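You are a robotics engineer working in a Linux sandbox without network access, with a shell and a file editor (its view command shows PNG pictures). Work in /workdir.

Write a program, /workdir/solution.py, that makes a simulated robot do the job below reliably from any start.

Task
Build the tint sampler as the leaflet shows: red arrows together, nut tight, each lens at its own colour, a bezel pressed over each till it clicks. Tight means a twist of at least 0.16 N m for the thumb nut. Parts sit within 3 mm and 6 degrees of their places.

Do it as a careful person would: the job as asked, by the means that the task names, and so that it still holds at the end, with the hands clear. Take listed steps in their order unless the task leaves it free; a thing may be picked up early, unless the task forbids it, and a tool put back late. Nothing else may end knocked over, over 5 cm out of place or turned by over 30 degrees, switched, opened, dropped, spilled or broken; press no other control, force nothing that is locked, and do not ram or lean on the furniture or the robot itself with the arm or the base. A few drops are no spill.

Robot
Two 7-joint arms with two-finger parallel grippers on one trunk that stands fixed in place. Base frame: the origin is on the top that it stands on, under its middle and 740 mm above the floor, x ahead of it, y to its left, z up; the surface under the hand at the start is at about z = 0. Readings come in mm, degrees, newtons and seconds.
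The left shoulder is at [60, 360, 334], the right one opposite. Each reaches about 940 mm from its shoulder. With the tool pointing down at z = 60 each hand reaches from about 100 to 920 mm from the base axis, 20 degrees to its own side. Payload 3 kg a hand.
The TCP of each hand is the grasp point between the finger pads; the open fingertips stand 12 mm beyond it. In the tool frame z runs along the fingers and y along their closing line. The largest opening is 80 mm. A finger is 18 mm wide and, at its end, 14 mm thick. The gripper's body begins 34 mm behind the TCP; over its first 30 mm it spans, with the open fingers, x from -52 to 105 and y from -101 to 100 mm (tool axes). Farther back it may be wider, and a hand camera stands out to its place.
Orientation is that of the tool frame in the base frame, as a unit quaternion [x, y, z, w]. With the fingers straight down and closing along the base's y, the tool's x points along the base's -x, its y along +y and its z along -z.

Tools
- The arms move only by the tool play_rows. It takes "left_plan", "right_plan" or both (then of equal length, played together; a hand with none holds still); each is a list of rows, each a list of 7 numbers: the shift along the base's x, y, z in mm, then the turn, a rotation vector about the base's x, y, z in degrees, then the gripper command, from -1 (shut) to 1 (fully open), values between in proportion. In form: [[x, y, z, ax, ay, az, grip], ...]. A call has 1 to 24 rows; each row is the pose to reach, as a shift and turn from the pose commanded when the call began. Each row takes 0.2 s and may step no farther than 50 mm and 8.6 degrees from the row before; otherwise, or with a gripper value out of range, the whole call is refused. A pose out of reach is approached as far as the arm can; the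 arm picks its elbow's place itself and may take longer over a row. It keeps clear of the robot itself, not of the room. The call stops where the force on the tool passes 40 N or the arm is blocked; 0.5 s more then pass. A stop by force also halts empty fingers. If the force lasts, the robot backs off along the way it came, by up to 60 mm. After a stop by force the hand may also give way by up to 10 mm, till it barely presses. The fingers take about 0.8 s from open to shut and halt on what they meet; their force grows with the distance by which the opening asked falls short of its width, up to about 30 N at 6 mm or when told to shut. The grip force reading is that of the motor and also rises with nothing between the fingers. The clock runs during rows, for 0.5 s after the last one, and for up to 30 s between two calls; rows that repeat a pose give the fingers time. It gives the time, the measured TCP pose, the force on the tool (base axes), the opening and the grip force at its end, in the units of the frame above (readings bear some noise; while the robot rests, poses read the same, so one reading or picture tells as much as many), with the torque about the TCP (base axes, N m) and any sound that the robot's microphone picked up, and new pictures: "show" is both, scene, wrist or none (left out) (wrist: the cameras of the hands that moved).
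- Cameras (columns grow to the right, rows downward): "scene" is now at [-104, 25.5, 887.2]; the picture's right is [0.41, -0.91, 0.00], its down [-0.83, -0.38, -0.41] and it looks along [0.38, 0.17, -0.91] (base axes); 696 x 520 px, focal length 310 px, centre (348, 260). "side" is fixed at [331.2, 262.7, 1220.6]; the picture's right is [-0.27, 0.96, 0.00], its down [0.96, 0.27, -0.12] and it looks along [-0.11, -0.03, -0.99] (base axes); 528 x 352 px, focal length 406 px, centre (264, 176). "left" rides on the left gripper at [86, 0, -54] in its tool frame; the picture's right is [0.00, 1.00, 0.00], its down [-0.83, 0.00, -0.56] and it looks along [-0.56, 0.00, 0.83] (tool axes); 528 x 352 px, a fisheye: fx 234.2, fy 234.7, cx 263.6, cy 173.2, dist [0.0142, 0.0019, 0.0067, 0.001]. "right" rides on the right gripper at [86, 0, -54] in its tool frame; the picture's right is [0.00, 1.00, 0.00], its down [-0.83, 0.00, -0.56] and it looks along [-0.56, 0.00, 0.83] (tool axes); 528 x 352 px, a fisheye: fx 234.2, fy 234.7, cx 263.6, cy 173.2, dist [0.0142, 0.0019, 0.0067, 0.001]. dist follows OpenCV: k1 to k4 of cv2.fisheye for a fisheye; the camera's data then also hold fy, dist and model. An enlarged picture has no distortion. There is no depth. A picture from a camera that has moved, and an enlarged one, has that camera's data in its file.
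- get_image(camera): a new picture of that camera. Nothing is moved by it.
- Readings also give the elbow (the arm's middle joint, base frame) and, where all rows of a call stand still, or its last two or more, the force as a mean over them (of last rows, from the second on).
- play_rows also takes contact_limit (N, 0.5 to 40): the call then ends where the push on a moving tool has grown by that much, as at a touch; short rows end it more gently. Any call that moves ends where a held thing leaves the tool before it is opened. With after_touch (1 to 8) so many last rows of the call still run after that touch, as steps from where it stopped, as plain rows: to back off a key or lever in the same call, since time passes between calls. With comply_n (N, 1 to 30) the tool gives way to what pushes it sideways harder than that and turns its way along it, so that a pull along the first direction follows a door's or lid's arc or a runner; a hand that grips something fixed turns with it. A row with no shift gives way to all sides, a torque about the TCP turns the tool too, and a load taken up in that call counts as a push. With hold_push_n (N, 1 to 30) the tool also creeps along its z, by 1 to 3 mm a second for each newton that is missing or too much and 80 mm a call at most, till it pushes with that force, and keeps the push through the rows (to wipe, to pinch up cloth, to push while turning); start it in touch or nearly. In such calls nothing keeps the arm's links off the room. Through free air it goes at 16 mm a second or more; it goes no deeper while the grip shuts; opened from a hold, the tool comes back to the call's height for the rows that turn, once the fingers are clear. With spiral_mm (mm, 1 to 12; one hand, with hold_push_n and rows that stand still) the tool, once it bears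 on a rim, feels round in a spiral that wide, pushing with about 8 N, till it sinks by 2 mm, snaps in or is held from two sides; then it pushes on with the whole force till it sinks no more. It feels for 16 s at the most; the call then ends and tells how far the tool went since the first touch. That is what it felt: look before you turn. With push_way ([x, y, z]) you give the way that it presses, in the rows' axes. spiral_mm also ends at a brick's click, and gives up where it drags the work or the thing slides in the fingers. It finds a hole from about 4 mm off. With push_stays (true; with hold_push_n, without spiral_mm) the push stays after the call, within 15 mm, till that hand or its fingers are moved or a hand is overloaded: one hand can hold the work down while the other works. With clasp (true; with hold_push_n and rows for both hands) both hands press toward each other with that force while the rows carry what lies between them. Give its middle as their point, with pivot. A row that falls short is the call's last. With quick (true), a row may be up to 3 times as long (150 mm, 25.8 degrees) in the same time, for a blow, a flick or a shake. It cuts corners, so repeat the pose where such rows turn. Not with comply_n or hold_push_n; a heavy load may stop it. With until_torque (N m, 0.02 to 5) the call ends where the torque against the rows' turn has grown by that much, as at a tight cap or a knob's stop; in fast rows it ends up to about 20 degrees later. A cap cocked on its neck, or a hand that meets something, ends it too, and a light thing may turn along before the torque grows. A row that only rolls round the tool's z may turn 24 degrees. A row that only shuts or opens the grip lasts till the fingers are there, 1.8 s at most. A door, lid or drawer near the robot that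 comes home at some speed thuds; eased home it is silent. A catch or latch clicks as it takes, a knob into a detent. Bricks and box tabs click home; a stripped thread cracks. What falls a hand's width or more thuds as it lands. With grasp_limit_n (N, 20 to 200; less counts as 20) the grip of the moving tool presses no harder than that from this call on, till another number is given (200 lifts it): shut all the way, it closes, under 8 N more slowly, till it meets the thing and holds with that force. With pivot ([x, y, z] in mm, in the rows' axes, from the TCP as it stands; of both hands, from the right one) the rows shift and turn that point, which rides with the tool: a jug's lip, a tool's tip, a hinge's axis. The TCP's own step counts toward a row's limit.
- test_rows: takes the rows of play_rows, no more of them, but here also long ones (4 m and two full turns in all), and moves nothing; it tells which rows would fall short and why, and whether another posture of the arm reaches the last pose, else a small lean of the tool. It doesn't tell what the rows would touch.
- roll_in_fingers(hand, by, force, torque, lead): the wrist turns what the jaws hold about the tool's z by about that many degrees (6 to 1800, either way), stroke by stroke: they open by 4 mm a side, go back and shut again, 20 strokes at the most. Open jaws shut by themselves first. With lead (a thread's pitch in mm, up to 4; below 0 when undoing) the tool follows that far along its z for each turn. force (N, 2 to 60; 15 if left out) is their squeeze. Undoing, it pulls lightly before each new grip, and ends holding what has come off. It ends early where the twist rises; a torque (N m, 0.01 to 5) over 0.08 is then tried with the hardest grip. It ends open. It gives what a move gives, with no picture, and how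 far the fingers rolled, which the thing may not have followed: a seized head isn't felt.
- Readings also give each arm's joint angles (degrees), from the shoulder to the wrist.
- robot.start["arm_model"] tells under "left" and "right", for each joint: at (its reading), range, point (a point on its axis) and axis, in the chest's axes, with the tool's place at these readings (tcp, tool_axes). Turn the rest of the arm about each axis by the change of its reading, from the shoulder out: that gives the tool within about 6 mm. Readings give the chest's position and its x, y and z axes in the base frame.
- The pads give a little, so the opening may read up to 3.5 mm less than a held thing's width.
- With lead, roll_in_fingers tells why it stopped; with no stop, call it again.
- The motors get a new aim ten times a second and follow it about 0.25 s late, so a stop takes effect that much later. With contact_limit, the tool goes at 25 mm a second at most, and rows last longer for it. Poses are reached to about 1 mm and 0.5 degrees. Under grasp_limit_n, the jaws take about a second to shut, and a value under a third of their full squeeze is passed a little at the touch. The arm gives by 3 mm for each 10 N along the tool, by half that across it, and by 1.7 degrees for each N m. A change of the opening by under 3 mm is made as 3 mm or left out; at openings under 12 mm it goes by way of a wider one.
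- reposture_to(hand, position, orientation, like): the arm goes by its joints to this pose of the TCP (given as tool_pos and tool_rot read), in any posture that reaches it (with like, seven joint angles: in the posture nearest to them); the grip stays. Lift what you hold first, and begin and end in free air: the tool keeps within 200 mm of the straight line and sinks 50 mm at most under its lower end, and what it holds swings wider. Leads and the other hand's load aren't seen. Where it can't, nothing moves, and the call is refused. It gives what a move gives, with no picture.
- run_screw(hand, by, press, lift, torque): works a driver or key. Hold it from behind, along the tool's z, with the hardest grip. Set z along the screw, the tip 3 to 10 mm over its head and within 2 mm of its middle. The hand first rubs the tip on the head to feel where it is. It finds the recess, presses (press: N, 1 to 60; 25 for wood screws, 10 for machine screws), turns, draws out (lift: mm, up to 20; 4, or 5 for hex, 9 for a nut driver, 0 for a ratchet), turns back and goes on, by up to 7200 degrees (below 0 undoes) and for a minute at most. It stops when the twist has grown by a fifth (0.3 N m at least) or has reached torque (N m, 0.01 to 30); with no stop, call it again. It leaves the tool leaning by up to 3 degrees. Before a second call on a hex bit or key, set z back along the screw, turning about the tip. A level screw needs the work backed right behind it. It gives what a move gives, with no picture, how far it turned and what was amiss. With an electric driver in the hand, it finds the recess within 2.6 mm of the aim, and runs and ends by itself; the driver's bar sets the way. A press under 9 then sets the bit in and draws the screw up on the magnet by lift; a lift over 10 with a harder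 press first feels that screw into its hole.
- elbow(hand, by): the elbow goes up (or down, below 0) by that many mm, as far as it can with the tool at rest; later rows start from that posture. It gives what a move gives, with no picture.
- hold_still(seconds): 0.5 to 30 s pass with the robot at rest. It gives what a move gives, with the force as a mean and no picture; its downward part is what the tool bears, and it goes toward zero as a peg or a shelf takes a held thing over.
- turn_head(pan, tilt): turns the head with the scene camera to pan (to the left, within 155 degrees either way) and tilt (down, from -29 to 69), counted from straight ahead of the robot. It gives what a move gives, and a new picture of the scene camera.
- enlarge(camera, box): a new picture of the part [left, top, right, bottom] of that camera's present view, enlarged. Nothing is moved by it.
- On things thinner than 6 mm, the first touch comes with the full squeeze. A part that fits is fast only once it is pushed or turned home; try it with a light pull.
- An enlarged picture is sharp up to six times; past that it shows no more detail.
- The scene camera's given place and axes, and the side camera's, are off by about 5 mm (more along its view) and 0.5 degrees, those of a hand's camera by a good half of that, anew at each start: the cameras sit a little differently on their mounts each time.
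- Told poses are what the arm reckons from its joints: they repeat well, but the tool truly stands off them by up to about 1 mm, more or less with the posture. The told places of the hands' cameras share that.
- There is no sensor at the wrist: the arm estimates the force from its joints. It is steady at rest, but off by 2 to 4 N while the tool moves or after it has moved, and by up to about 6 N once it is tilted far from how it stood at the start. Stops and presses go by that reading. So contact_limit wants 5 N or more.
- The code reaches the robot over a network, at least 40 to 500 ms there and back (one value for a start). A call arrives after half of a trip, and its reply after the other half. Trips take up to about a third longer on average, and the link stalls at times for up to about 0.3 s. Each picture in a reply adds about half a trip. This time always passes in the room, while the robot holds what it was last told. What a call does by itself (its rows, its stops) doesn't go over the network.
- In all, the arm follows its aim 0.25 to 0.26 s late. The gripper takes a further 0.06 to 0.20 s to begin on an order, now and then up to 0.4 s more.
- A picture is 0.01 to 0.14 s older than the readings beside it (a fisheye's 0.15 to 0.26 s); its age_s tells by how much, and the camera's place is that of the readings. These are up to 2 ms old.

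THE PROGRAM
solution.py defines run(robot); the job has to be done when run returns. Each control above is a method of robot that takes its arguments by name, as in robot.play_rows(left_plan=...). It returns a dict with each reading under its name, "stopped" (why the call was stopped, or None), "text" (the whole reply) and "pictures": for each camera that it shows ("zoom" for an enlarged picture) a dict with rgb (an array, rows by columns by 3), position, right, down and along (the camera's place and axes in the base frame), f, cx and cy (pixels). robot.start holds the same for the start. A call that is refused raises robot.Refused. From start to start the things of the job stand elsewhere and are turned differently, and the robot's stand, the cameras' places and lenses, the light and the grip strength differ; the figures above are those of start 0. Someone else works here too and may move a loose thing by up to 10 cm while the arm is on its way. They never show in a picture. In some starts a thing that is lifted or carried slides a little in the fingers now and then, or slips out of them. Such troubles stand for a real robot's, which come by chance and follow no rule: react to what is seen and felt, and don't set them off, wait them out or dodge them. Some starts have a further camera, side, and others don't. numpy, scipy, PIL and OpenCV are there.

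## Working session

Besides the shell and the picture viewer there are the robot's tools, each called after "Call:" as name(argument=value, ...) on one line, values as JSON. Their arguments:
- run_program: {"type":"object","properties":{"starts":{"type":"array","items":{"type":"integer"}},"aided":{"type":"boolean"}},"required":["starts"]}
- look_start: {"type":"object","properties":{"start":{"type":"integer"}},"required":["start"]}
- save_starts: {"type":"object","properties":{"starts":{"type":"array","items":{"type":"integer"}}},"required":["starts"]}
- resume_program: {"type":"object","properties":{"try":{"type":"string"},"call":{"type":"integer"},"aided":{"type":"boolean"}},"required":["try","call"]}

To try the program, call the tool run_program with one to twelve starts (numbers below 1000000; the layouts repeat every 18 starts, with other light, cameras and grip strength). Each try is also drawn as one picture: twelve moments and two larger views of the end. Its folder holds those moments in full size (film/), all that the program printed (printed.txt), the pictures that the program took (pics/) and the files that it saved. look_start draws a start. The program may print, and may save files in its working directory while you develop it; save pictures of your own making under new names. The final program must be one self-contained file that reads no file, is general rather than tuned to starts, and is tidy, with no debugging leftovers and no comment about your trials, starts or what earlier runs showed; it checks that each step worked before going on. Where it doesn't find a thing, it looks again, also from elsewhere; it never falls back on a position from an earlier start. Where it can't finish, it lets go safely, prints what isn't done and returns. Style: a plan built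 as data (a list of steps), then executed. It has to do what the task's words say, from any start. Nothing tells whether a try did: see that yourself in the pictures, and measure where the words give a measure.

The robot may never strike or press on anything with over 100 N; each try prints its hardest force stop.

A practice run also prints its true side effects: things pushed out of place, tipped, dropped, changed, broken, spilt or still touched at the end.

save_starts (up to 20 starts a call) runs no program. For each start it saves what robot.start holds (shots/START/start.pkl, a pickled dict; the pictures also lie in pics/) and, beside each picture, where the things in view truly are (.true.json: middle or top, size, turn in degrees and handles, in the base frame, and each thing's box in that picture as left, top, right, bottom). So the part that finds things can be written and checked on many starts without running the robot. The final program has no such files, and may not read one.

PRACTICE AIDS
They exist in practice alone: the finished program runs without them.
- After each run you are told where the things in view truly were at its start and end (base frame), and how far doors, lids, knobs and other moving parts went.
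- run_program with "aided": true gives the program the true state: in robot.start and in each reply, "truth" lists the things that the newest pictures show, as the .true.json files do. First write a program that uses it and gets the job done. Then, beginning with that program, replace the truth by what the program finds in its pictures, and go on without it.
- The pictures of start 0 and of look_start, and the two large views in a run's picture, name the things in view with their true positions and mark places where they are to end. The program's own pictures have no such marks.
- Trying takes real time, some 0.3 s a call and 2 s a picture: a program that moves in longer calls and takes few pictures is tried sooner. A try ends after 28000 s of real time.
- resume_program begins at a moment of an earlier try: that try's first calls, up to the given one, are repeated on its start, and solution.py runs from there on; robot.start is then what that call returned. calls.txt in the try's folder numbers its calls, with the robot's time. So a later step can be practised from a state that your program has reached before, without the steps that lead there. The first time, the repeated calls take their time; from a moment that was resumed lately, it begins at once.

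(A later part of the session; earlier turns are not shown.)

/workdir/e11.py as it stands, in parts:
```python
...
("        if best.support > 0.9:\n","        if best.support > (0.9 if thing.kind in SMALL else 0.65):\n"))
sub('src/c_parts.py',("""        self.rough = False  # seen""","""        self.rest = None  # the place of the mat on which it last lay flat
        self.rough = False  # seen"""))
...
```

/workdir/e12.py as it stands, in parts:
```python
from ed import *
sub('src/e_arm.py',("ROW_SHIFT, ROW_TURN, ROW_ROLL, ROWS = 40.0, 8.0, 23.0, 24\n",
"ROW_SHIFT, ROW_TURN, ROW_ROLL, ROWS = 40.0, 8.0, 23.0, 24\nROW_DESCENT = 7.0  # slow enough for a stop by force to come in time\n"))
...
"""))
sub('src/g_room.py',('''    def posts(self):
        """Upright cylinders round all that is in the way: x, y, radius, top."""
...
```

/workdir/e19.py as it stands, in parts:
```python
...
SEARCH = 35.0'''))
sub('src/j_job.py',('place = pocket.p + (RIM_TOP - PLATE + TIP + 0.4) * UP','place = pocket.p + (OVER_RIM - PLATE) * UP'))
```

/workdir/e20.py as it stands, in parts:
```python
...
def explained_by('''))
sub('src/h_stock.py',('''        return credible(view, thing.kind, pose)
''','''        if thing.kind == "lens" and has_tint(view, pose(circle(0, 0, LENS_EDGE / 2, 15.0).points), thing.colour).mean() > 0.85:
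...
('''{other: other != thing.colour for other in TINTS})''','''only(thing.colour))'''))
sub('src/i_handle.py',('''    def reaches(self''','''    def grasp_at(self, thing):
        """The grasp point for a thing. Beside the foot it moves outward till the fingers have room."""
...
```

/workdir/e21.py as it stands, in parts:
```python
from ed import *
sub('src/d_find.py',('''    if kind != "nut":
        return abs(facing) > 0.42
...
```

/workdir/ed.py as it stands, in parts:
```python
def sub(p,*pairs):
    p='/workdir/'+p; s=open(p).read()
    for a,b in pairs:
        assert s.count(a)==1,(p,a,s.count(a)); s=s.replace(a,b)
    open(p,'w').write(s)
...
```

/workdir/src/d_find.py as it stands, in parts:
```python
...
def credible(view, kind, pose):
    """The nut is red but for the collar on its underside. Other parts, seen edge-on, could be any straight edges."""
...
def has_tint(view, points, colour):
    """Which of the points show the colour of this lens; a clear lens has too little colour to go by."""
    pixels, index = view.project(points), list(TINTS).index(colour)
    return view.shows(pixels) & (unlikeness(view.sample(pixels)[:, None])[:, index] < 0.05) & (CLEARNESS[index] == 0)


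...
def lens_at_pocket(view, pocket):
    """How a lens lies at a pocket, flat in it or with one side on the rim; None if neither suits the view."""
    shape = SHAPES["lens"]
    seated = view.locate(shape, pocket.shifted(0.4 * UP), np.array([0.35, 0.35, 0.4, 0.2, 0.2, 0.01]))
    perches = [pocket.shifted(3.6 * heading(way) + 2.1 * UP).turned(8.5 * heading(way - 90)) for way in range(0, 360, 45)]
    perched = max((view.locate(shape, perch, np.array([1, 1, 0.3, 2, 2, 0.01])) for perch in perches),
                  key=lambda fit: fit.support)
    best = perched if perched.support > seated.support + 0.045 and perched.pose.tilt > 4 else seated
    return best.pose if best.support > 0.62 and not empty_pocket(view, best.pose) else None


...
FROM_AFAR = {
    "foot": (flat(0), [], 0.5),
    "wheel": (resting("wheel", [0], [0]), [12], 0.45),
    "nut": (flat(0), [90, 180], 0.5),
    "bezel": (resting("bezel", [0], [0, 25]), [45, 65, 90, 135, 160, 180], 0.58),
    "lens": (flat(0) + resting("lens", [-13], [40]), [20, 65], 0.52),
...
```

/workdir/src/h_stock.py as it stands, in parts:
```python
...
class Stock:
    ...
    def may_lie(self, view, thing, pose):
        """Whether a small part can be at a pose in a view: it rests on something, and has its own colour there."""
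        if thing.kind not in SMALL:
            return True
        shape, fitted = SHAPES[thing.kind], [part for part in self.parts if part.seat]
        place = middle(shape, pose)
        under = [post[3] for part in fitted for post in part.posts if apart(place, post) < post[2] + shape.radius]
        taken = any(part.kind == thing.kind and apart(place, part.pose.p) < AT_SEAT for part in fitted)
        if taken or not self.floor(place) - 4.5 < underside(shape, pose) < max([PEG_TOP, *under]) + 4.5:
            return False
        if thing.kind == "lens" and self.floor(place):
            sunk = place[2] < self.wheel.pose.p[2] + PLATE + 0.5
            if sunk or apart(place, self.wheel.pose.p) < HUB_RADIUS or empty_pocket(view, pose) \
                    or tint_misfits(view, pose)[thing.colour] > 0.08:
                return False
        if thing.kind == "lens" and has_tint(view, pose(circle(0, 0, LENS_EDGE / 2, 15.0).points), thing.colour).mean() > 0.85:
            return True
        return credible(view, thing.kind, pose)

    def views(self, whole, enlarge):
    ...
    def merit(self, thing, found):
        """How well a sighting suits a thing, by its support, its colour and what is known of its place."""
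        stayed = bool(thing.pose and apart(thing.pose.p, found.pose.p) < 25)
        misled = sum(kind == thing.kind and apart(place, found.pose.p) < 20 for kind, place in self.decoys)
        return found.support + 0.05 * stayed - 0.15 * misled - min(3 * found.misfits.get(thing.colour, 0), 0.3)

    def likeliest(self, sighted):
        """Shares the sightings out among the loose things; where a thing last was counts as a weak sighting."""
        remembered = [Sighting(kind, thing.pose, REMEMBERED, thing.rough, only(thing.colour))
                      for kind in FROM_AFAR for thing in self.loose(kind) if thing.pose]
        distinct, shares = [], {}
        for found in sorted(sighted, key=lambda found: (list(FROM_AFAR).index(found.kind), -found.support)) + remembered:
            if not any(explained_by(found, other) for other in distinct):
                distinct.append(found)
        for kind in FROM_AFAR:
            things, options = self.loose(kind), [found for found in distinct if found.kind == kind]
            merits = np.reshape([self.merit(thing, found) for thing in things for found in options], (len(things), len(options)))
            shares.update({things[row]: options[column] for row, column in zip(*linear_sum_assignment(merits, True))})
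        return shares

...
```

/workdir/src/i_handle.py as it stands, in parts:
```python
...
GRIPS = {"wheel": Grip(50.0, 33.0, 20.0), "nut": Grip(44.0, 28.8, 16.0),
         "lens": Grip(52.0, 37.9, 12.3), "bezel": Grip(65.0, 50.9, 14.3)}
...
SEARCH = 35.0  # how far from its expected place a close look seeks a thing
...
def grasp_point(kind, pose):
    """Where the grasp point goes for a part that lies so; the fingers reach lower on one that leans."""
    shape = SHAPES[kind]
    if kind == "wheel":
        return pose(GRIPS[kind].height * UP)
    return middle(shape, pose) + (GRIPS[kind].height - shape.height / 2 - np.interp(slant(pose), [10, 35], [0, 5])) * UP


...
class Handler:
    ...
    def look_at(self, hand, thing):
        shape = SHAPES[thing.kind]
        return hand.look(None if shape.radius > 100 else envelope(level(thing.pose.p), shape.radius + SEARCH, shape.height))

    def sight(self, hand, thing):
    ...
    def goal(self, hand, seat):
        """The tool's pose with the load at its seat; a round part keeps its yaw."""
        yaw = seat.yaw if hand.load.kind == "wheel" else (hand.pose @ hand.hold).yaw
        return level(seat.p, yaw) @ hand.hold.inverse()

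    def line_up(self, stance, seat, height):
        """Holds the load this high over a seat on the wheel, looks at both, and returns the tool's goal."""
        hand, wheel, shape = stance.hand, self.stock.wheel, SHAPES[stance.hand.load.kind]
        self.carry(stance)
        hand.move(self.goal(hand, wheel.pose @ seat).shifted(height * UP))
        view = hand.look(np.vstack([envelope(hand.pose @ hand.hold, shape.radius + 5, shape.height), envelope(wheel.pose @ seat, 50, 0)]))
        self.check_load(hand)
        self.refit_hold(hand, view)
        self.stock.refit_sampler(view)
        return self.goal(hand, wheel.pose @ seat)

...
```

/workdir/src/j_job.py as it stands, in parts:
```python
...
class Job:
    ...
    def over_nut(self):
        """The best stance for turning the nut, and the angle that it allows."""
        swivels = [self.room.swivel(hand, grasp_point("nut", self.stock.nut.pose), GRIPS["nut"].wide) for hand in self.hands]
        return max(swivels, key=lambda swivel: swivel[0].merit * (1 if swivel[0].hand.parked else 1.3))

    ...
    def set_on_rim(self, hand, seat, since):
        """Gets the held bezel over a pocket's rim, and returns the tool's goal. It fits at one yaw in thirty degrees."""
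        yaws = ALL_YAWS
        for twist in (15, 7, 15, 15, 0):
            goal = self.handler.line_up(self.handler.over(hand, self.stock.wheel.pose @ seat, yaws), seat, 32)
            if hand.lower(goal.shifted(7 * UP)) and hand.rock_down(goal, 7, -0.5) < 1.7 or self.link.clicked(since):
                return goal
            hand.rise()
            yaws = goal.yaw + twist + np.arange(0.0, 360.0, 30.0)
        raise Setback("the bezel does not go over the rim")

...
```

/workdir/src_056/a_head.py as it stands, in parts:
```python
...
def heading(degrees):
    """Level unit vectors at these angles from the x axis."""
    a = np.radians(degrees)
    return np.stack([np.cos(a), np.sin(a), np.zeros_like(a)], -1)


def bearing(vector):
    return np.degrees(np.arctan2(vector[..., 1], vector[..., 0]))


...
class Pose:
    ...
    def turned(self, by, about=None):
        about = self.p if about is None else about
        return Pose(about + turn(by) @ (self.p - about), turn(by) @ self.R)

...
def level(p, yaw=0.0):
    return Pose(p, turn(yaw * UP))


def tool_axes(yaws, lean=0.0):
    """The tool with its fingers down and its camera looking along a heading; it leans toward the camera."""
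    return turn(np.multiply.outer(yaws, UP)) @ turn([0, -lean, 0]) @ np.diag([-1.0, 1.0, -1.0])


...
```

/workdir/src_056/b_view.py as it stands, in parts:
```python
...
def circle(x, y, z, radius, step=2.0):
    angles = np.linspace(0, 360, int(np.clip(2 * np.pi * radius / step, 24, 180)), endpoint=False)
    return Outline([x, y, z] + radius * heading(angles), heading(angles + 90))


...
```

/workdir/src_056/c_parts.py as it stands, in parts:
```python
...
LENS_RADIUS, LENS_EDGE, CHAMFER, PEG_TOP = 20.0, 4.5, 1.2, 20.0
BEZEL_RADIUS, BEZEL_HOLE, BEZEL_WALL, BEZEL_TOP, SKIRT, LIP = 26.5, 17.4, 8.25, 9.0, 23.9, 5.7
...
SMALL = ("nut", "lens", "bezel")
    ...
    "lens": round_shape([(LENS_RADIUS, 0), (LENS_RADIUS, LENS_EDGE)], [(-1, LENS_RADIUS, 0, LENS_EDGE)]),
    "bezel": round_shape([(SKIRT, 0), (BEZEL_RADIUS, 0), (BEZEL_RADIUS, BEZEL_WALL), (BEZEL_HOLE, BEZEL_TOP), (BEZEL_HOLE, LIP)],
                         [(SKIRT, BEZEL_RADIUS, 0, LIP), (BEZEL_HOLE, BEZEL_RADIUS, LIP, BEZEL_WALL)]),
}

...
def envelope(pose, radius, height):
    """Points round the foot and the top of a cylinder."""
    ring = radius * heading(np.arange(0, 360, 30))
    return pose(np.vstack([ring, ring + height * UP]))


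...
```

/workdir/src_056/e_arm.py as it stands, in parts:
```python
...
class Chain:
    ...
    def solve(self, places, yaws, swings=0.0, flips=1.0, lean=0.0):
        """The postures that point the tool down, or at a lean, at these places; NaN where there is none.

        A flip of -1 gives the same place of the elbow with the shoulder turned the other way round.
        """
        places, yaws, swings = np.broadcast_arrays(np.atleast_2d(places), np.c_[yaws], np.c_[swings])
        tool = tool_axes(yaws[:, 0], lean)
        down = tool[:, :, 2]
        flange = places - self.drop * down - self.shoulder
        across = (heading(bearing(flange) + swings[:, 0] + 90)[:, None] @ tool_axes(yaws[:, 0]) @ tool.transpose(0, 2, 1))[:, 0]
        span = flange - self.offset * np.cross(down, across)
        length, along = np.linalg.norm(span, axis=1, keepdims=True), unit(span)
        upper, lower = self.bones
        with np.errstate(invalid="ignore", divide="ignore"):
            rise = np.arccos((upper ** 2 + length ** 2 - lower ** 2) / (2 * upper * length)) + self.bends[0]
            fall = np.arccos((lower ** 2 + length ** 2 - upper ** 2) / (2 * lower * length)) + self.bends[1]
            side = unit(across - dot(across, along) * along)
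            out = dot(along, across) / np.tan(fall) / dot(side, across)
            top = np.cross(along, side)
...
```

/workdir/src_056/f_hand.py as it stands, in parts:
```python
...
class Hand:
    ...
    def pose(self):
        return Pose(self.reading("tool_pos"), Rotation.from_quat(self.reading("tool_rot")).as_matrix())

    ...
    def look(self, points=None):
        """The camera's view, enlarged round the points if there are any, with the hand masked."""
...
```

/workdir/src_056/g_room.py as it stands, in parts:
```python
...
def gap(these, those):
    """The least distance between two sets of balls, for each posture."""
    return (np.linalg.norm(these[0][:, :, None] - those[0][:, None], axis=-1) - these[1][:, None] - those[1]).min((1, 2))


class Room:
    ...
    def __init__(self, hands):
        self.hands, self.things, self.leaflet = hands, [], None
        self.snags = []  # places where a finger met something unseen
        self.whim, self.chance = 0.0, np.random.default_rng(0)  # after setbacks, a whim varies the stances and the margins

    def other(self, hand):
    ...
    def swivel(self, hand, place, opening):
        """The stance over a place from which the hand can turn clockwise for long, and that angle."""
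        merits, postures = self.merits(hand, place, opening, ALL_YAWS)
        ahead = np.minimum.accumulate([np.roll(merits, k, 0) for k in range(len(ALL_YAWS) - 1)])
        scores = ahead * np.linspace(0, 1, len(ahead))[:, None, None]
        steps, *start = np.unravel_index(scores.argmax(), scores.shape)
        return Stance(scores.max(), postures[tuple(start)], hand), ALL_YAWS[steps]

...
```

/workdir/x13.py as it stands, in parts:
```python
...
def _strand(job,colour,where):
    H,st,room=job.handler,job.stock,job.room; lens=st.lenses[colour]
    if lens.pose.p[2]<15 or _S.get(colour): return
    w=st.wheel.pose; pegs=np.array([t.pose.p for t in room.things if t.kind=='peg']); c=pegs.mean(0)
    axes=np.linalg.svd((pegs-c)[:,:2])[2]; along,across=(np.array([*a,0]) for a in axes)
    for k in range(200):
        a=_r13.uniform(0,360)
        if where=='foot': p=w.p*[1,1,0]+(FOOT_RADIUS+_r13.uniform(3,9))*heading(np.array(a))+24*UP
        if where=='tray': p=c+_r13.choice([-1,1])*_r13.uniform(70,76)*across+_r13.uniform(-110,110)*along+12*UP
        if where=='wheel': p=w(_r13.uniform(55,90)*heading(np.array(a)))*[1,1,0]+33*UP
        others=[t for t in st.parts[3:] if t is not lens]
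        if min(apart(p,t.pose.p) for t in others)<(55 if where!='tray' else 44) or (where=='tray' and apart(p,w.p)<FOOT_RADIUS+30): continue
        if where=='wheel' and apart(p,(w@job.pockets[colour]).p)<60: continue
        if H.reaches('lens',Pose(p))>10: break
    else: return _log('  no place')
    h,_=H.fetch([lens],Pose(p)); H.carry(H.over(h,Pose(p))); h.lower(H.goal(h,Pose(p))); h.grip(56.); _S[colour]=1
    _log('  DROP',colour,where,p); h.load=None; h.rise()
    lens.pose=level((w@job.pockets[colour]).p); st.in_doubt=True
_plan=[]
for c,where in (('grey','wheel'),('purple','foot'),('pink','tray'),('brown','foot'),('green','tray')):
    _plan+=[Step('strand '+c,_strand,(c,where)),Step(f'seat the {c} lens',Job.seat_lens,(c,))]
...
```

```bash
cd /workdir && cat > e22.py <<'E'
from ed import *
sub('src/c_parts.py',('''(BEZEL_RADIUS, BEZEL_WALL), (BEZEL_HOLE, BEZEL_TOP), (BEZEL_HOLE, LIP)],
''','''(BEZEL_RADIUS, BEZEL_WALL),
                          (BEZEL_HOLE, BEZEL_TOP), (BEZEL_HOLE, LIP)],
'''))
sub('src/d_find.py',('''.turned(8.5 * heading(way - 90)) for way in range(0, 360, 45)]''','''.turned(8.5 * heading(way - 90))
               for way in range(0, 360, 45)]'''))
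sub('src/e_arm.py',('''        across = (heading(bearing(flange) + swings[:, 0] + 90)[:, None] @ tool_axes(yaws[:, 0]) @ tool.transpose(0, 2, 1))[:, 0]
''','''        across = heading(bearing(flange) + swings[:, 0] + 90)
        across = (across[:, None] @ tool_axes(yaws[:, 0]) @ tool.transpose(0, 2, 1))[:, 0]
'''))
sub('src/g_room.py',('''    return (np.linalg.norm(these[0][:, :, None] - those[0][:, None], axis=-1) - these[1][:, None] - those[1]).min((1, 2))
''','''    distances = np.linalg.norm(these[0][:, :, None] - those[0][:, None], axis=-1)
    return (distances - these[1][:, None] - those[1]).min((1, 2))
'''),('''        self.whim, self.chance = 0.0, np.random.default_rng(0)  # after setbacks, a whim varies the stances and the margins
''','''        self.whim = 0.0  # after setbacks, a whim varies the stances and the margins
        self.chance = np.random.default_rng(0)
'''))
sub('src/h_stock.py',('''        if thing.kind == "lens" and has_tint(view, pose(circle(0, 0, LENS_EDGE / 2, 15.0).points), thing.colour).mean() > 0.85:
            return True
        return credible(view, thing.kind, pose)
''','''        core = pose(circle(0, 0, LENS_EDGE / 2, 15.0).points)
        tinted = thing.kind == "lens" and has_tint(view, core, thing.colour).mean() > 0.85
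        return tinted or credible(view, thing.kind, pose)
'''),('''        for found in sorted(sighted, key=lambda found: (list(FROM_AFAR).index(found.kind), -found.support)) + remembered:
''','''        sighted = sorted(sighted, key=lambda found: (list(FROM_AFAR).index(found.kind), -found.support))
        for found in sighted + remembered:
'''),('''            merits = np.reshape([self.merit(thing, found) for thing in things for found in options], (len(things), len(options)))
''','''            merits = [self.merit(thing, found) for thing in things for found in options]
            merits = np.reshape(merits, (len(things), len(options)))
'''))
sub('src/i_handle.py',('''        return hand.look(None if shape.radius > 100 else envelope(level(thing.pose.p), shape.radius + SEARCH, shape.height))
''','''        around = envelope(level(thing.pose.p), shape.radius + SEARCH, shape.height)
        return hand.look(around if thing.kind in SMALL else None)
'''),('''        view = hand.look(np.vstack([envelope(hand.pose @ hand.hold, shape.radius + 5, shape.height), envelope(wheel.pose @ seat, 50, 0)]))
''','''        load = envelope(hand.pose @ hand.hold, shape.radius + 5, shape.height)
        view = hand.look(np.vstack([load, envelope(wheel.pose @ seat, 50, 0)]))
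'''))
sub('src/j_job.py',('''        swivels = [self.room.swivel(hand, grasp_point("nut", self.stock.nut.pose), GRIPS["nut"].wide) for hand in self.hands]
''','''        place = grasp_point("nut", self.stock.nut.pose)
        swivels = [self.room.swivel(hand, place, GRIPS["nut"].wide) for hand in self.hands]
'''),('''"""Gets the held bezel over a pocket's rim, and returns the tool's goal. It fits at one yaw in thirty degrees."""''','''"""Gets the held bezel over a pocket's rim, and returns the tool's goal. It fits once in thirty degrees."""'''))
E
python e22.py; awk 'length>120{print FILENAME":"FNR": "$0}' src/[a-y]_*.py
python - <<'E'
s=open('/workdir/x13.py').read()
s=s.replace("_r13=np","TRIES=6\n_r13=np").replace("_r13.uniform(3,9)","_r13.uniform(2,12)")
s=s.replace("(('grey','wheel'),('purple','foot'),('pink','tray'),('brown','foot'),('green','tray'))","(('purple','foot'),('yellow','foot'),('pink','tray'),('green','foot'),('brown','foot'),('grey','foot'))")
open('/workdir/x13.py','w').write(s)
E
python build.py x13.py
```

```text
2136 lines
```

Call:
run_program(starts=[2,7,33])

```text
start 2: the program ran to its end; ended at 1380 s after 612 calls; force stops 0; side effects: none; picture: runs/058_start2/film.png
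truly, at the start (base frame, mm): sampler foot middle [340.0, 180.0, 29.0], turned -90.0 degrees; lens wheel middle [403.0, 507.0, 12.0], turned 179.0 degrees; tinted lens disc middle [300.0, -85.0, 23.0], turned -90.0 degrees; tinted lens disc middle [227.0, -151.0, 23.0], turned -88.0 degrees; tinted lens disc middle [301.0, -226.0, 23.0], turned -88.0 degrees; tinted lens disc middle [238.0, -11.0, 23.0], turned -113.0 degrees; tinted lens disc middle [227.0, -228.0, 23.0], turned -94.0 degrees; tinted lens disc middle [296.0, -158.0, 23.0], turned -81.0 degrees; tinted lens disc middle [230.0, -85.0, 23.0], turned -99.0 degrees; tinted lens disc middle [300.0, -15.0, 23.0], turned -90.0 degrees; thumb nut middle [455.0, 336.0, 8.0], turned -85.0 degrees; bezel ring middle [399.0, 6.0, 5.0], turned -5.0 degrees; bezel ring middle [129.0, 68.0, 5.0], turned -114.0 degrees; bezel ring middle [401.0, -324.0, 5.0], turned 94.0 degrees; bezel ring middle [399.0, -107.0, 5.0], turned 165.0 degrees; bezel ring middle [490.0, -15.0, 5.0], turned 155.0 degrees
truly, at the end (base frame, mm): sampler foot middle [339.0, 180.0, 29.0], turned -90.0 degrees; lens wheel middle [338.0, 180.0, 34.0], turned -90.0 degrees; tinted lens disc middle [300.0, -85.0, 23.0], turned -90.0 degrees; tinted lens disc middle [227.0, -151.0, 23.0], turned -88.0 degrees; tinted lens disc middle [301.0, -226.0, 23.0], turned -88.0 degrees; tinted lens disc middle [238.0, -11.0, 23.0], turned -113.0 degrees; tinted lens disc middle [227.0, -228.0, 23.0], turned -94.0 degrees; tinted lens disc middle [296.0, -158.0, 23.0], turned -81.0 degrees; tinted lens disc middle [232.0, 259.0, 18.0], turned -166.0 degrees; tinted lens disc middle [300.0, -15.0, 23.0], turned -90.0 degrees; thumb nut middle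 [339.0, 180.0, 54.0], turned 102.0 degrees; bezel ring middle [399.0, 6.0, 5.0], turned -5.0 degrees; bezel ring middle [129.0, 68.0, 5.0], turned -114.0 degrees; bezel ring middle [401.0, -324.0, 5.0], turned 94.0 degrees; bezel ring middle [399.0, -107.0, 5.0], turned 165.0 degrees; bezel ring middle [490.0, -15.0, 5.0], turned 155.0 degrees
seat the purple lens: the purple lens has to be taken another way
seat the purple lens: the purple lens is not where it was
seat the purple lens: the purple lens is not where it was
seat the purple lens: the purple lens is not where it was
seat the purple lens: the purple lens is not where it was
seat the purple lens: the purple lens is not where it was
Not done: seat the purple lens; strand yellow; seat the yellow lens; strand pink; seat the pink lens; strand green; seat the green lens; strand brown; seat the brown lens; strand grey; seat the grey lens; leave the sampler facing as it did

start 7: the program ran to its end; ended at 3160 s after 1340 calls; force stops 1, the hardest at 40 N; side effects: none; picture: runs/058_start7/film.png
truly, at the start (base frame, mm): sampler foot middle [393.0, 170.0, 29.0], turned 90.0 degrees; lens wheel middle [273.0, 562.0, 12.0], turned 17.0 degrees; tinted lens disc middle [295.0, -79.0, 23.0], turned -89.0 degrees; tinted lens disc middle [238.0, -149.0, 23.0], turned -86.0 degrees; tinted lens disc middle [300.0, -225.0, 23.0], turned -90.0 degrees; tinted lens disc middle [234.0, -10.0, 23.0], turned -95.0 degrees; tinted lens disc middle [234.0, -226.0, 23.0], turned -105.0 degrees; tinted lens disc middle [306.0, -152.0, 23.0], turned -92.0 degrees; tinted lens disc middle [223.0, -86.0, 23.0], turned -89.0 degrees; tinted lens disc middle [305.0, -14.0, 23.0], turned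 -88.0 degrees; thumb nut middle [489.0, 484.0, 8.0], turned 23.0 degrees; bezel ring middle [375.0, 0.0, 5.0], turned -90.0 degrees; bezel ring middle [195.0, 184.0, 5.0], turned 103.0 degrees; bezel ring middle [412.0, -90.0, 5.0], turned 119.0 degrees; bezel ring middle [94.0, -165.0, 5.0], turned 93.0 degrees; bezel ring middle [629.0, -211.0, 5.0], turned -156.0 degrees
truly, at the end (base frame, mm): sampler foot middle [392.0, 170.0, 29.0], turned 90.0 degrees; lens wheel middle [392.0, 171.0, 34.0], turned 89.0 degrees; tinted lens disc middle [266.0, 223.0, 16.0], turned -138.0 degrees; tinted lens disc middle [424.0, 244.0, 29.0], turned -158.0 degrees; tinted lens disc middle [300.0, -225.0, 23.0], turned -90.0 degrees; tinted lens disc middle [319.0, 203.0, 29.0], turned 55.0 degrees; tinted lens disc middle [318.0, 142.0, 29.0], turned 156.0 degrees; tinted lens disc middle [306.0, -152.0, 23.0], turned -92.0 degrees; tinted lens disc middle [422.0, 96.0, 29.0], turned -72.0 degrees; tinted lens disc middle [466.0, 139.0, 29.0], turned -105.0 degrees; thumb nut middle [392.0, 170.0, 54.0], turned 156.0 degrees; bezel ring middle [375.0, 0.0, 5.0], turned -90.0 degrees; bezel ring middle [195.0, 184.0, 5.0], turned 103.0 degrees; bezel ring middle [412.0, -90.0, 5.0], turned 119.0 degrees; bezel ring middle [94.0, -165.0, 5.0], turned 93.0 degrees; bezel ring middle [629.0, -211.0, 5.0], turned -156.0 degrees
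seat the green lens: the green lens is not where it was
seat the green lens: the green lens is not where it was
seat the brown lens: the brown lens is not where it was
seat the brown lens: the brown lens is not where it was
seat the grey lens: the grey lens is not where it was
seat the grey lens: the grey lens is not where it was
seat the grey lens: the grey lens is not where it was
seat the grey lens: the grey lens is not where it was
seat the grey lens: the grey lens is not where it was
seat the grey lens: the grey lens is not where it was
Not done: seat the grey lens; leave the sampler facing as it did

start 33: the program ran to its end; ended at 3192 s after 1390 calls; force stops 0; side effects: none; picture: runs/058_start33/film.png
truly, at the start (base frame, mm): sampler foot middle [297.0, 261.0, 29.0], turned -93.0 degrees; lens wheel middle [353.0, 638.0, 12.0], turned 158.0 degrees; tinted lens disc middle [304.0, 17.0, 23.0], turned -85.0 degrees; tinted lens disc middle [233.0, -52.0, 23.0], turned -86.0 degrees; tinted lens disc middle [300.0, -125.0, 23.0], turned -90.0 degrees; tinted lens disc middle [230.0, 85.0, 23.0], turned -90.0 degrees; tinted lens disc middle [230.0, -125.0, 23.0], turned -90.0 degrees; tinted lens disc middle [293.0, -60.0, 23.0], turned -84.0 degrees; tinted lens disc middle [237.0, 10.0, 23.0], turned -98.0 degrees; tinted lens disc middle [297.0, 90.0, 23.0], turned -88.0 degrees; thumb nut middle [469.0, 359.0, 8.0], turned 132.0 degrees; bezel ring middle [417.0, 64.0, 5.0], turned -43.0 degrees; bezel ring middle [454.0, -207.0, 5.0], turned -151.0 degrees; bezel ring middle [314.0, -244.0, 5.0], turned -1.0 degrees; bezel ring middle [476.0, -45.0, 5.0], turned -166.0 degrees; bezel ring middle [592.0, -79.0,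 5.0], turned -136.0 degrees
truly, at the end (base frame, mm): sampler foot middle [297.0, 260.0, 29.0], turned -93.0 degrees; lens wheel middle [297.0, 260.0, 34.0], turned -93.0 degrees; tinted lens disc middle [370.0, 148.0, 17.0], turned 4.0 degrees; tinted lens disc middle [263.0, 187.0, 29.0], turned 53.0 degrees; tinted lens disc middle [300.0, -125.0, 23.0], turned -90.0 degrees; tinted lens disc middle [369.0, 226.0, 29.0], turned 31.0 degrees; tinted lens disc middle [373.0, 287.0, 29.0], turned -160.0 degrees; tinted lens disc middle [293.0, -60.0, 23.0], turned -84.0 degrees; tinted lens disc middle [269.0, 335.0, 29.0], turned 91.0 degrees; tinted lens disc middle [225.0, 294.0, 29.0], turned -134.0 degrees; thumb nut middle [297.0, 260.0, 54.0], turned -144.0 degrees; bezel ring middle [417.0, 64.0, 5.0], turned -43.0 degrees; bezel ring middle [454.0, -207.0, 5.0], turned -151.0 degrees; bezel ring middle [314.0, -244.0, 5.0], turned -1.0 degrees; bezel ring middle [476.0, -45.0, 5.0], turned -166.0 degrees; bezel ring middle [592.0, -79.0, 5.0], turned -136.0 degrees
seat the purple lens: the purple lens has to be taken another way
seat the yellow lens: the yellow lens is not where it was
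seat the green lens: the green lens is not where it was
seat the green lens: the green lens has to be taken another way
seat the green lens: the left hand has no room there
seat the brown lens: the brown lens is not where it was
seat the brown lens: the brown lens is not where it was
seat the grey lens: the grey lens is not where it was
seat the grey lens: the grey lens has to be taken another way
seat the grey lens: the grey lens is not where it was
seat the grey lens: the grey lens is not where it was
seat the grey lens: the grey lens is not where it was
seat the grey lens: the grey lens is not where it was
Not done: seat the grey lens; leave the sampler facing as it did
```

```bash
cd /workdir; for r in 058_start2 058_start7 058_start33; do echo "#### $r"; grep -E "sight .*lens|SETBACK|DROP|STEP seat|letgo|chamfer|! call|round" runs/$r/trace.txt | awk '/DROP/{f=1} f' | awk '{ if ($2=="round") last=$0; else { if (last) print substr(last,1,90); last=""; print } }' | cut -c1-190 | sed -E 's/ +/ /g' ; done
```

```text
#### 058_start2
 505.8 DROP purple foot [233.56 260.32 24. ]
 507.2 == STEP seat the purple lens call 257
 524.6 round 17 weakest [(0.66, 'purple lens', 235.0, 255.0, 20.0), (0.74, 'bezel', 398.
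 558.7 sight purple lens [234.81 255.92 18.91] yaw 150.0 tilt 55.2 was [234.88 255.03 20. ] [0.65, 0.37, 0.4] v023_lens
 558.7 SETBACK the purple lens has to be taken another way call 277
 561.1 sight purple lens None was [234.81 255.92 18.91] [0.63, 0.57, 0.49] v024_lens
 561.1 SETBACK the purple lens is not where it was call 279
 713.3 round 17 weakest [(0.56, 'purple lens', 235.0, 256.0, 20.0), (0.8, 'pink lens', 2
 726.9 sight purple lens None was [235.45 256.21 20. ] [0.63, 0.69, 0.53] v026_lens
 726.9 SETBACK the purple lens is not where it was call 347
 879.6 round 17 weakest [(0.41, 'purple lens', 235.0, 256.0, 20.0), (0.78, 'pink lens', 
 893.2 sight purple lens None was [234.56 256.39 20. ] [0.64, 0.72, 0.55] v028_lens
 893.2 SETBACK the purple lens is not where it was call 414
1040.9 round 17 weakest [(0.26, 'purple lens', 235.0, 256.0, 20.0), (0.79, 'pink lens', 
1054.1 sight purple lens None was [235.22 256.18 20. ] [0.62, 0.69, 0.77] v030_lens
1054.1 SETBACK the purple lens is not where it was call 481
1204.5 round 17 weakest [(0.11, 'purple lens', 233.0, 257.0, 20.0), (0.77, 'pink lens', 
1217.8 sight purple lens None was [232.99 256.7 20. ] [0.64, 0.67, 0.73] v032_lens
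1217.8 SETBACK the purple lens is not where it was call 548
#### 058_start7
 394.2 DROP purple foot [419.81 39.06 24. ]
 395.6 == STEP seat the purple lens call 192
 551.7 round 17 weakest [(0.63, 'purple lens', 421.0, 36.0, 20.0), (0.81, 'yellow lens',
 564.2 sight purple lens [419.15 41.67 15.71] yaw -60.0 tilt 27.0 was [421.09 35.88 20. ] [0.32, 0.34, 0.35, 0.68, 0.75, 0.74, 0.78, 0.81, 0.89] v019_lens
 582.0 ! call 266 play_rows stopped in row 11 (right hand): the force on the tool changed by as much as was asked; the commanded pose now lies on the row's line, as far along as the tool 
 582.0 letgo purple lens [480.7 -39.3 23.3] lean 0 tilt 27 F [ 1.5 -0.7 -0.2]
 588.5 sight purple lens [489.53 -32.5 1.52] yaw -0.0 tilt 0.0 was [482.85 -36.52 0. ] [0.96, 0.96, 0.96] v020_lens
 599.5 chamfer False v022_chamfer
 622.4 sight yellow lens [234.28 -9.37 21.44] yaw 0.0 tilt 0.0 was [234.88 -11.93 20. ] [0.98, 0.98, 0.98] v025_lens
 642.6 DROP yellow foot [418.03 305.58 24. ]
 644.0 == STEP seat the yellow lens call 299
 660.4 round 16 weakest [(0.66, 'yellow lens', 416.0, 300.0, 20.0), (0.73, 'bezel', 376.
 692.2 sight yellow lens [417.36 304.27 14.22] yaw 90.4 tilt 42.7 was [415.52 300.33 20. ] [0.43, 0.9, 0.55] v027_lens
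 712.2 letgo yellow lens [360.4 360. 17.7] lean 15 tilt 28 F [ 3. -0.6 1.9]
 719.2 sight yellow lens [357.18 360.36 1.73] yaw -0.0 tilt 0.0 was [361.46 359.73 0. ] [0.98, 0.98, 0.98] v028_lens
 728.9 chamfer False v030_chamfer
 764.2 sight pink lens [305.06 -14.55 21.02] yaw -0.0 tilt 0.0 was [305.43 -13.9 20. ] [0.97, 0.97, 0.96] v033_lens
 784.4 DROP pink tray [ 194.73 -125.5 12. ]
 785.8 == STEP seat the pink lens call 361
 801.8 round 15 weakest [(0.76, 'bezel', 411.0, -90.0, 0.0), (0.79, 'pink lens', 190.0, 
 832.4 sight pink lens [ 195.46 -125.73 6.92] yaw -0.0 tilt 17.3 was [ 190.16 -122.21 20. ] [0.26, 0.25, 0.28, 1.0, 1.0, 1.0] v035_lens
 839.2 ! call 382 play_rows stopped in row 12 (left hand): the force on the tool changed by as much as was asked; the commanded pose now lies on the row's line, as far along as the tool g
 850.2 letgo pink lens [120. -80.1 21.4] lean 0 tilt 18 F [-1.9 1. 2.6]
 856.5 sight pink lens [120.71 -81.96 1.32] yaw -0.0 tilt 0.0 was [120.39 -79.81 0. ] [0.98, 0.98, 0.98] v036_lens
 866.4 chamfer False v038_chamfer
 899.8 sight green lens [ 233.55 -226.43 21.41] yaw 0.0 tilt 0.0 was [ 237.94 -227. 20. ] [0.93, 0.93, 0.92] v041_lens
 926.0 DROP green foot [374.76 297.07 24. ]
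 927.4 == STEP seat the green lens call 425
 944.7 round 14 weakest [(0.65, 'bezel', 368.0, 1.0, 0.0), (0.66, 'green lens', 379.0, 3
 976.2 sight green lens None was [379.1 300.29 20. ] [0.5, 0.52, 0.61] v043_lens
 976.2 SETBACK the green lens is not where it was call 445
1129.7 round 14 weakest [(0.56, 'green lens', 378.0, 300.0, 20.0), (0.8, 'brown lens', 2
1144.3 sight green lens None was [378.16 299.92 20. ] [0.51, 0.6, 0.49] v045_lens
1144.3 SETBACK the green lens is not where it was call 513
1296.7 round 14 weakest [(0.41, 'green lens', 378.0, 300.0, 20.0), (0.8, 'brown lens', 2
1313.8 sight green lens [376.61 297.2 16.98] yaw 89.4 tilt 20.0 was [377.98 299.81 20. ] [0.37, 0.39, 0.45, 0.63, 0.73, 0.52, 0.73, 0.74, 0.82] v047_lens
1337.0 ! call 590 play_rows stopped in row 10 (left hand): the force on the tool changed by as much as was asked; the commanded pose now lies on the row's line, as far along as the tool g
1337.0 letgo green lens [360. 360.2 25.9] lean 0 tilt 20 F [ 1.1 -0.1 -1. ]
1342.8 sight green lens [369.71 345.09 1.43] yaw 0.0 tilt 0.0 was [364.83 353.7 0. ] [0.97, 0.97, 0.57] v048_lens
1354.6 chamfer False v050_chamfer
1373.7 ! call 610 play_rows stopped in row 21 (left hand): the force on the tool passed its limit at 40 N (the readings are from after the stop); the commanded pose is now the measured on
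1382.8 sight brown lens [ 237.54 -148.69 21.33] yaw 0.0 tilt 0.0 was [ 237.98 -149.32 20. ] [0.96, 0.96, 0.96] v053_lens
1402.4 DROP brown foot [498.64 83.53 24. ]
1403.8 == STEP seat the brown lens call 626
1553.8 round 13 weakest [(0.61, 'brown lens', 424.0, 244.0, 27.0), (0.83, 'bezel', 620.0
1566.2 sight brown lens None was [424.05 244.03 27.07] [0.43] v056_lens
1566.2 SETBACK the brown lens is not where it was call 693
1718.5 round 13 weakest [(0.46, 'brown lens', 424.0, 244.0, 27.0), (0.85, 'bezel', 456.0
1730.7 sight brown lens None was [424.05 244.03 27.07] [0.41] v059_lens
1730.7 SETBACK the brown lens is not where it was call 759
1877.2 round 13 weakest [(0.55, 'brown lens', 494.0, 88.0, 20.0), (0.83, 'bezel', 375.0,
1889.7 sight brown lens [495.82 84.96 14.38] yaw -30.4 tilt 27.8 was [494.15 87.54 20. ] [0.43, 0.34, 0.39, 0.83, 0.76, 0.82, 0.81, 0.99, 0.96] v061_lens
1909.2 ! call 832 play_rows stopped in row 12 (right hand): the force on the tool changed by as much as was asked; the commanded pose now lies on the row's line, as far along as the tool 
1909.2 letgo brown lens [481. -0.4 22.4] lean 0 tilt 27 F [ 0.6 -1.2 0.6]
1914.2 sight brown lens [489.34 -2.11 1.77] yaw 0.0 tilt 0.0 was [482.44 -0.77 0. ] [0.98, 0.98, 0.99] v062_lens
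1923.8 chamfer False v064_chamfer
1952.3 sight grey lens [294.31 -78.81 21.66] yaw 0.0 tilt 0.0 was [288.5 -76.5 20. ] [0.97, 0.98, 0.98] v067_lens
1970.8 DROP grey foot [265.24 221.95 24. ]
1972.2 == STEP seat the grey lens call 864
2127.0 round 12 weakest [(0.61, 'grey lens', 467.0, 199.0, 27.0), (0.82, 'orange lens', 
2138.1 sight grey lens None was [467.1 199.35 27.26] [0.63, 0.68, 0.39] v070_lens
2138.1 SETBACK the grey lens is not where it was call 931
2297.2 round 12 weakest [(0.31, 'grey lens', 425.0, 244.0, 27.0), (0.81, 'orange lens', 
2314.7 sight grey lens None was [425.04 243.98 27.26] [0.62, 0.71, 0.49] v072_lens
2314.7 SETBACK the grey lens is not where it was call 998
2474.7 round 12 weakest [(0.61, 'grey lens', 364.0, 246.0, 27.0), (0.82, 'orange lens', 
2488.6 sight grey lens None was [363.91 245.89 27.26] [0.34, 0.32, 0.3] v074_lens
2488.6 SETBACK the grey lens is not where it was call 1065
2643.9 round 12 weakest [(0.61, 'grey lens', 319.0, 204.0, 27.0), (0.82, 'orange lens', 
2657.1 sight grey lens None was [319.12 203.69 27.26] [0.37, 0.2] v076_lens
2657.1 SETBACK the grey lens is not where it was call 1133
2810.2 round 12 weakest [(0.61, 'grey lens', 316.0, 142.0, 27.0), (0.82, 'orange lens', 
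2823.6 sight grey lens None was [316.39 141.84 27.26] [0.22, 0.41] v078_lens
2823.6 SETBACK the grey lens is not where it was call 1200
2980.2 round 12 weakest [(0.61, 'grey lens', 359.0, 97.0, 27.0), (0.82, 'orange lens', 2
2997.8 sight grey lens None was [358.63 96.69 27.26] [0.27, 0.3, 0.26] v080_lens
2997.8 SETBACK the grey lens is not where it was call 1268
#### 058_start33
 486.2 DROP purple foot [365.95 149.53 24. ]
 487.5 == STEP seat the purple lens call 246
 502.5 round 17 weakest [(0.66, 'purple lens', 366.0, 151.0, 20.0), (0.73, 'grey lens', 
 532.7 sight purple lens [367.11 151.4 17.31] yaw -60.0 tilt 54.4 was [366.43 151.18 20. ] [0.46, 0.41, 0.44, 0.68, 0.69, 0.76, 0.95, 0.8, 0.78] v022_lens
 532.7 SETBACK the purple lens has to be taken another way call 265
 535.7 sight purple lens [367.1 151.4 17.31] yaw -60.0 tilt 54.4 was [367.11 151.4 17.31] [0.49, 0.49, 0.47, 0.7, 0.7, 0.79, 0.78, 0.94, 0.71] v023_lens
 558.2 letgo purple lens [ 599.6 -240.1 17.8] lean -30 tilt 24 F [-0.1 0.3 1.7]
 566.9 sight purple lens [ 596.01 -237.89 1.73] yaw -0.0 tilt 0.0 was [ 598.06 -240.12 0. ] [0.97, 0.97, 0.96] v024_lens
 578.7 chamfer False v026_chamfer
 605.9 sight yellow lens [229.72 85.44 21.45] yaw 0.0 tilt 0.0 was [233.91 85.79 20. ] [0.97, 0.97, 0.96] v029_lens
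 626.6 DROP yellow foot [421.76 312.52 24. ]
 628.0 == STEP seat the yellow lens call 313
 644.4 round 16 weakest [(0.66, 'yellow lens', 419.0, 308.0, 20.0), (0.72, 'grey lens', 
 677.3 sight yellow lens None was [418.67 308.43 20. ] [0.44, 0.43, 0.38] v031_lens
 677.3 SETBACK the yellow lens is not where it was call 333
 831.8 round 16 weakest [(0.56, 'yellow lens', 416.0, 311.0, 20.0), (0.86, 'bezel', 107.
 846.5 sight yellow lens [421.14 311.13 15.64] yaw 31.0 tilt 45.5 was [415.58 310.84 20. ] [0.33, 0.38, 0.48, 0.7, 0.84, 0.71, 0.77, 0.95, 0.9] v033_lens
 870.1 letgo yellow lens [ 600. -240.5 17.2] lean -30 tilt 16 F [-1. 0.1 1.4]
 878.4 sight yellow lens [ 600.25 -240.43 1.78] yaw -0.0 tilt 0.0 was [ 602.44 -241.34 0. ] [0.97, 0.98, 0.98] v034_lens
 889.1 chamfer False v036_chamfer
 914.7 sight pink lens [296.66 90.6 21.61] yaw 0.0 tilt 0.0 was [290.49 89.4 20. ] [0.93, 0.93, 0.93] v039_lens
 932.3 DROP pink tray [187.08 49.62 12. ]
 933.7 == STEP seat the pink lens call 443
 950.3 round 15 weakest [(0.72, 'grey lens', 306.0, 18.0, 20.0), (0.77, 'bezel', 394.0, 
 978.4 sight pink lens [186.91 48.76 5.81] yaw 0.0 tilt 13.1 was [183.22 47.67 20. ] [0.34, 0.34, 0.33, 0.97, 0.98, 0.98] v041_lens
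 997.2 letgo pink lens [120.9 159.6 18.4] lean 0 tilt 14 F [-0.8 0.2 0.4]
1002.7 sight pink lens [121.99 160.95 1.96] yaw -0.0 tilt 0.0 was [121.31 159.22 0. ] [0.97, 0.97, 0.97] v042_lens
1012.3 chamfer False v044_chamfer
1043.0 sight green lens [ 230.3 -124.44 21.12] yaw -0.0 tilt 0.0 was [ 237.93 -126.08 20. ] [0.96, 0.96, 0.96] v047_lens
1069.4 DROP green foot [396.44 342.82 24. ]
1070.8 == STEP seat the green lens call 507
1087.2 round 14 weakest [(0.66, 'green lens', 399.0, 343.0, 20.0), (0.79, 'bezel', 386.0
1120.9 sight green lens None was [398.51 342.69 20. ] [0.51, 0.58, 0.46] v049_lens
1120.9 SETBACK the green lens is not where it was call 527
1275.4 round 14 weakest [(0.56, 'green lens', 395.0, 346.0, 20.0), (0.84, 'bezel', 136.0
1290.5 sight green lens [397.68 344.43 17.79] yaw -0.9 tilt 16.2 was [394.69 346.12 20. ] [0.5, 0.45, 0.45, 0.76, 0.78, 0.78, 0.75, 0.7, 0.69] v051_lens
1290.5 SETBACK the green lens has to be taken another way call 595
1290.5 SETBACK the left hand has no room there call 595
1444.5 round 14 weakest [(0.56, 'green lens', 398.0, 344.0, 20.0), (0.84, 'bezel', 137.0
1458.8 sight green lens [397.42 344.24 17.3 ] yaw -1.1 tilt 16.1 was [398.33 344.04 20. ] [0.46, 0.48, 0.47, 0.82, 0.81, 0.83, 0.73, 0.75, 0.7] v053_lens
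1480.8 ! call 671 play_rows stopped in row 8 (right hand): the force on the tool changed by as much as was asked; the commanded pose now lies on the row's line, as far along as the tool g
1480.8 letgo green lens [ 560.1 -159.7 27.4] lean 0 tilt 16 F [-0.6 1.1 0.7]
1486.8 sight green lens [ 556.04 -143.68 1.62] yaw -0.0 tilt 0.0 was [ 559.58 -154.79 0. ] [0.94, 0.94, 0.58] v054_lens
1496.3 chamfer False v056_chamfer
1521.9 sight brown lens [232.22 -51.84 21.26] yaw -0.0 tilt 0.0 was [226.89 -50.68 20. ] [0.94, 0.96, 0.93] v059_lens
1540.9 DROP brown foot [413.56 330.51 24. ]
1543.5 == STEP seat the brown lens call 704
1695.9 round 13 weakest [(0.61, 'brown lens', 263.0, 188.0, 27.0), (0.8, 'orange lens', 
1707.5 sight brown lens None was [263.14 188.08 27. ] [0.36] v062_lens
1707.5 SETBACK the brown lens is not where it was call 772
1853.9 round 13 weakest [(0.46, 'brown lens', 263.0, 188.0, 27.0), (0.84, 'bezel', 136.0
1865.0 sight brown lens None was [263.14 188.08 27. ] [0.46, 0.38] v065_lens
1865.0 SETBACK the brown lens is not where it was call 839
2018.4 round 13 weakest [(0.53, 'brown lens', 414.0, 328.0, 20.0), (0.79, 'grey lens', 3
2032.5 sight brown lens [412.51 329.27 14.44] yaw 30.0 tilt 29.3 was [413.9 328.16 20. ] [0.35, 0.35, 0.49, 0.68, 0.73, 0.47, 1.0, 1.0, 0.97] v067_lens
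2056.4 ! call 915 play_rows stopped in row 11 (right hand): the force on the tool changed by as much as was asked; the commanded pose now lies on the row's line, as far along as the tool 
2056.4 letgo brown lens [ 520.4 -118.8 22.3] lean 0 tilt 29 F [-0.1 2.1 0.8]
2062.9 sight brown lens [ 511.56 -117.32 1.57] yaw 0.0 tilt 0.0 was [ 518.56 -118.5 0. ] [0.96, 0.96, 0.97] v068_lens
2072.8 chamfer False v070_chamfer
2095.4 sight grey lens [304.34 18.05 21.77] yaw 0.0 tilt 0.0 was [306.59 13.17 20. ] [0.93, 0.94, 0.29] v073_lens
2113.3 DROP grey foot [370.79 149.35 24. ]
2117.0 == STEP seat the grey lens call 948
2273.8 round 12 weakest [(0.61, 'grey lens', 221.0, 233.0, 27.0), (0.85, 'bezel', 130.0,
2285.7 sight grey lens None was [221.1 233.45 27.2 ] [0.38, 0.51, 0.64] v076_lens
2285.7 SETBACK the grey lens is not where it was call 1016
2440.7 round 12 weakest [(0.56, 'grey lens', 584.0, -114.0, 20.0), (0.81, 'orange lens',
2453.2 sight grey lens [609.36 -86.19 36.33] yaw -2.7 tilt 70.6 was [ 583.99 -114.32 20. ] [0.48, 0.49, 0.37, 0.46, 0.41, 0.56, 0.76, 0.58, 0.51] v078_lens
2453.2 SETBACK the grey lens has to be taken another way call 1083
2473.5 sight grey lens [580.08 -70.79 38.22] yaw 149.7 tilt 61.0 was [609.36 -86.19 36.33] [0.45, 0.44, 0.36, 0.48, 0.45, 0.42, 0.64, 0.51, 0.61] v079_lens
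2482.3 SETBACK the grey lens is not where it was call 1093
2642.1 round 11 weakest [(0.84, 'bezel', 591.0, -74.0, 0.0), (0.85, 'bezel', 130.0, -93.
2656.5 sight grey lens [604.86 -88.54 37.03] yaw -32.2 tilt 58.9 was [580.08 -70.79 38.22] [0.45, 0.39, 0.47, 0.58, 0.41, 0.59, 0.78, 0.53, 0.58] v081_lens
2665.1 SETBACK the grey lens is not where it was call 1168
2824.9 round 11 weakest [(0.84, 'bezel', 136.0, -94.0, 0.0), (0.84, 'orange lens', 303.0
2844.7 sight grey lens None was [604.86 -88.54 37.03] [0.36, 0.29, 0.36, 0.44, 0.48, 0.43, 0.49, 0.49, 0.47] v083_lens
2844.7 SETBACK the grey lens is not where it was call 1241
3001.4 round 11 weakest [(0.84, 'orange lens', 303.0, -127.0, 20.0), (0.85, 'bezel', 416
3015.4 sight grey lens [579.75 -69.84 28.06] yaw 149.6 tilt 67.6 was [604.86 -88.54 37.03] [0.44, 0.42, 0.4, 0.52, 0.49, 0.41, 0.64, 0.6, 0.56] v085_lens
3025.3 SETBACK the grey lens is not where it was call 1314
```

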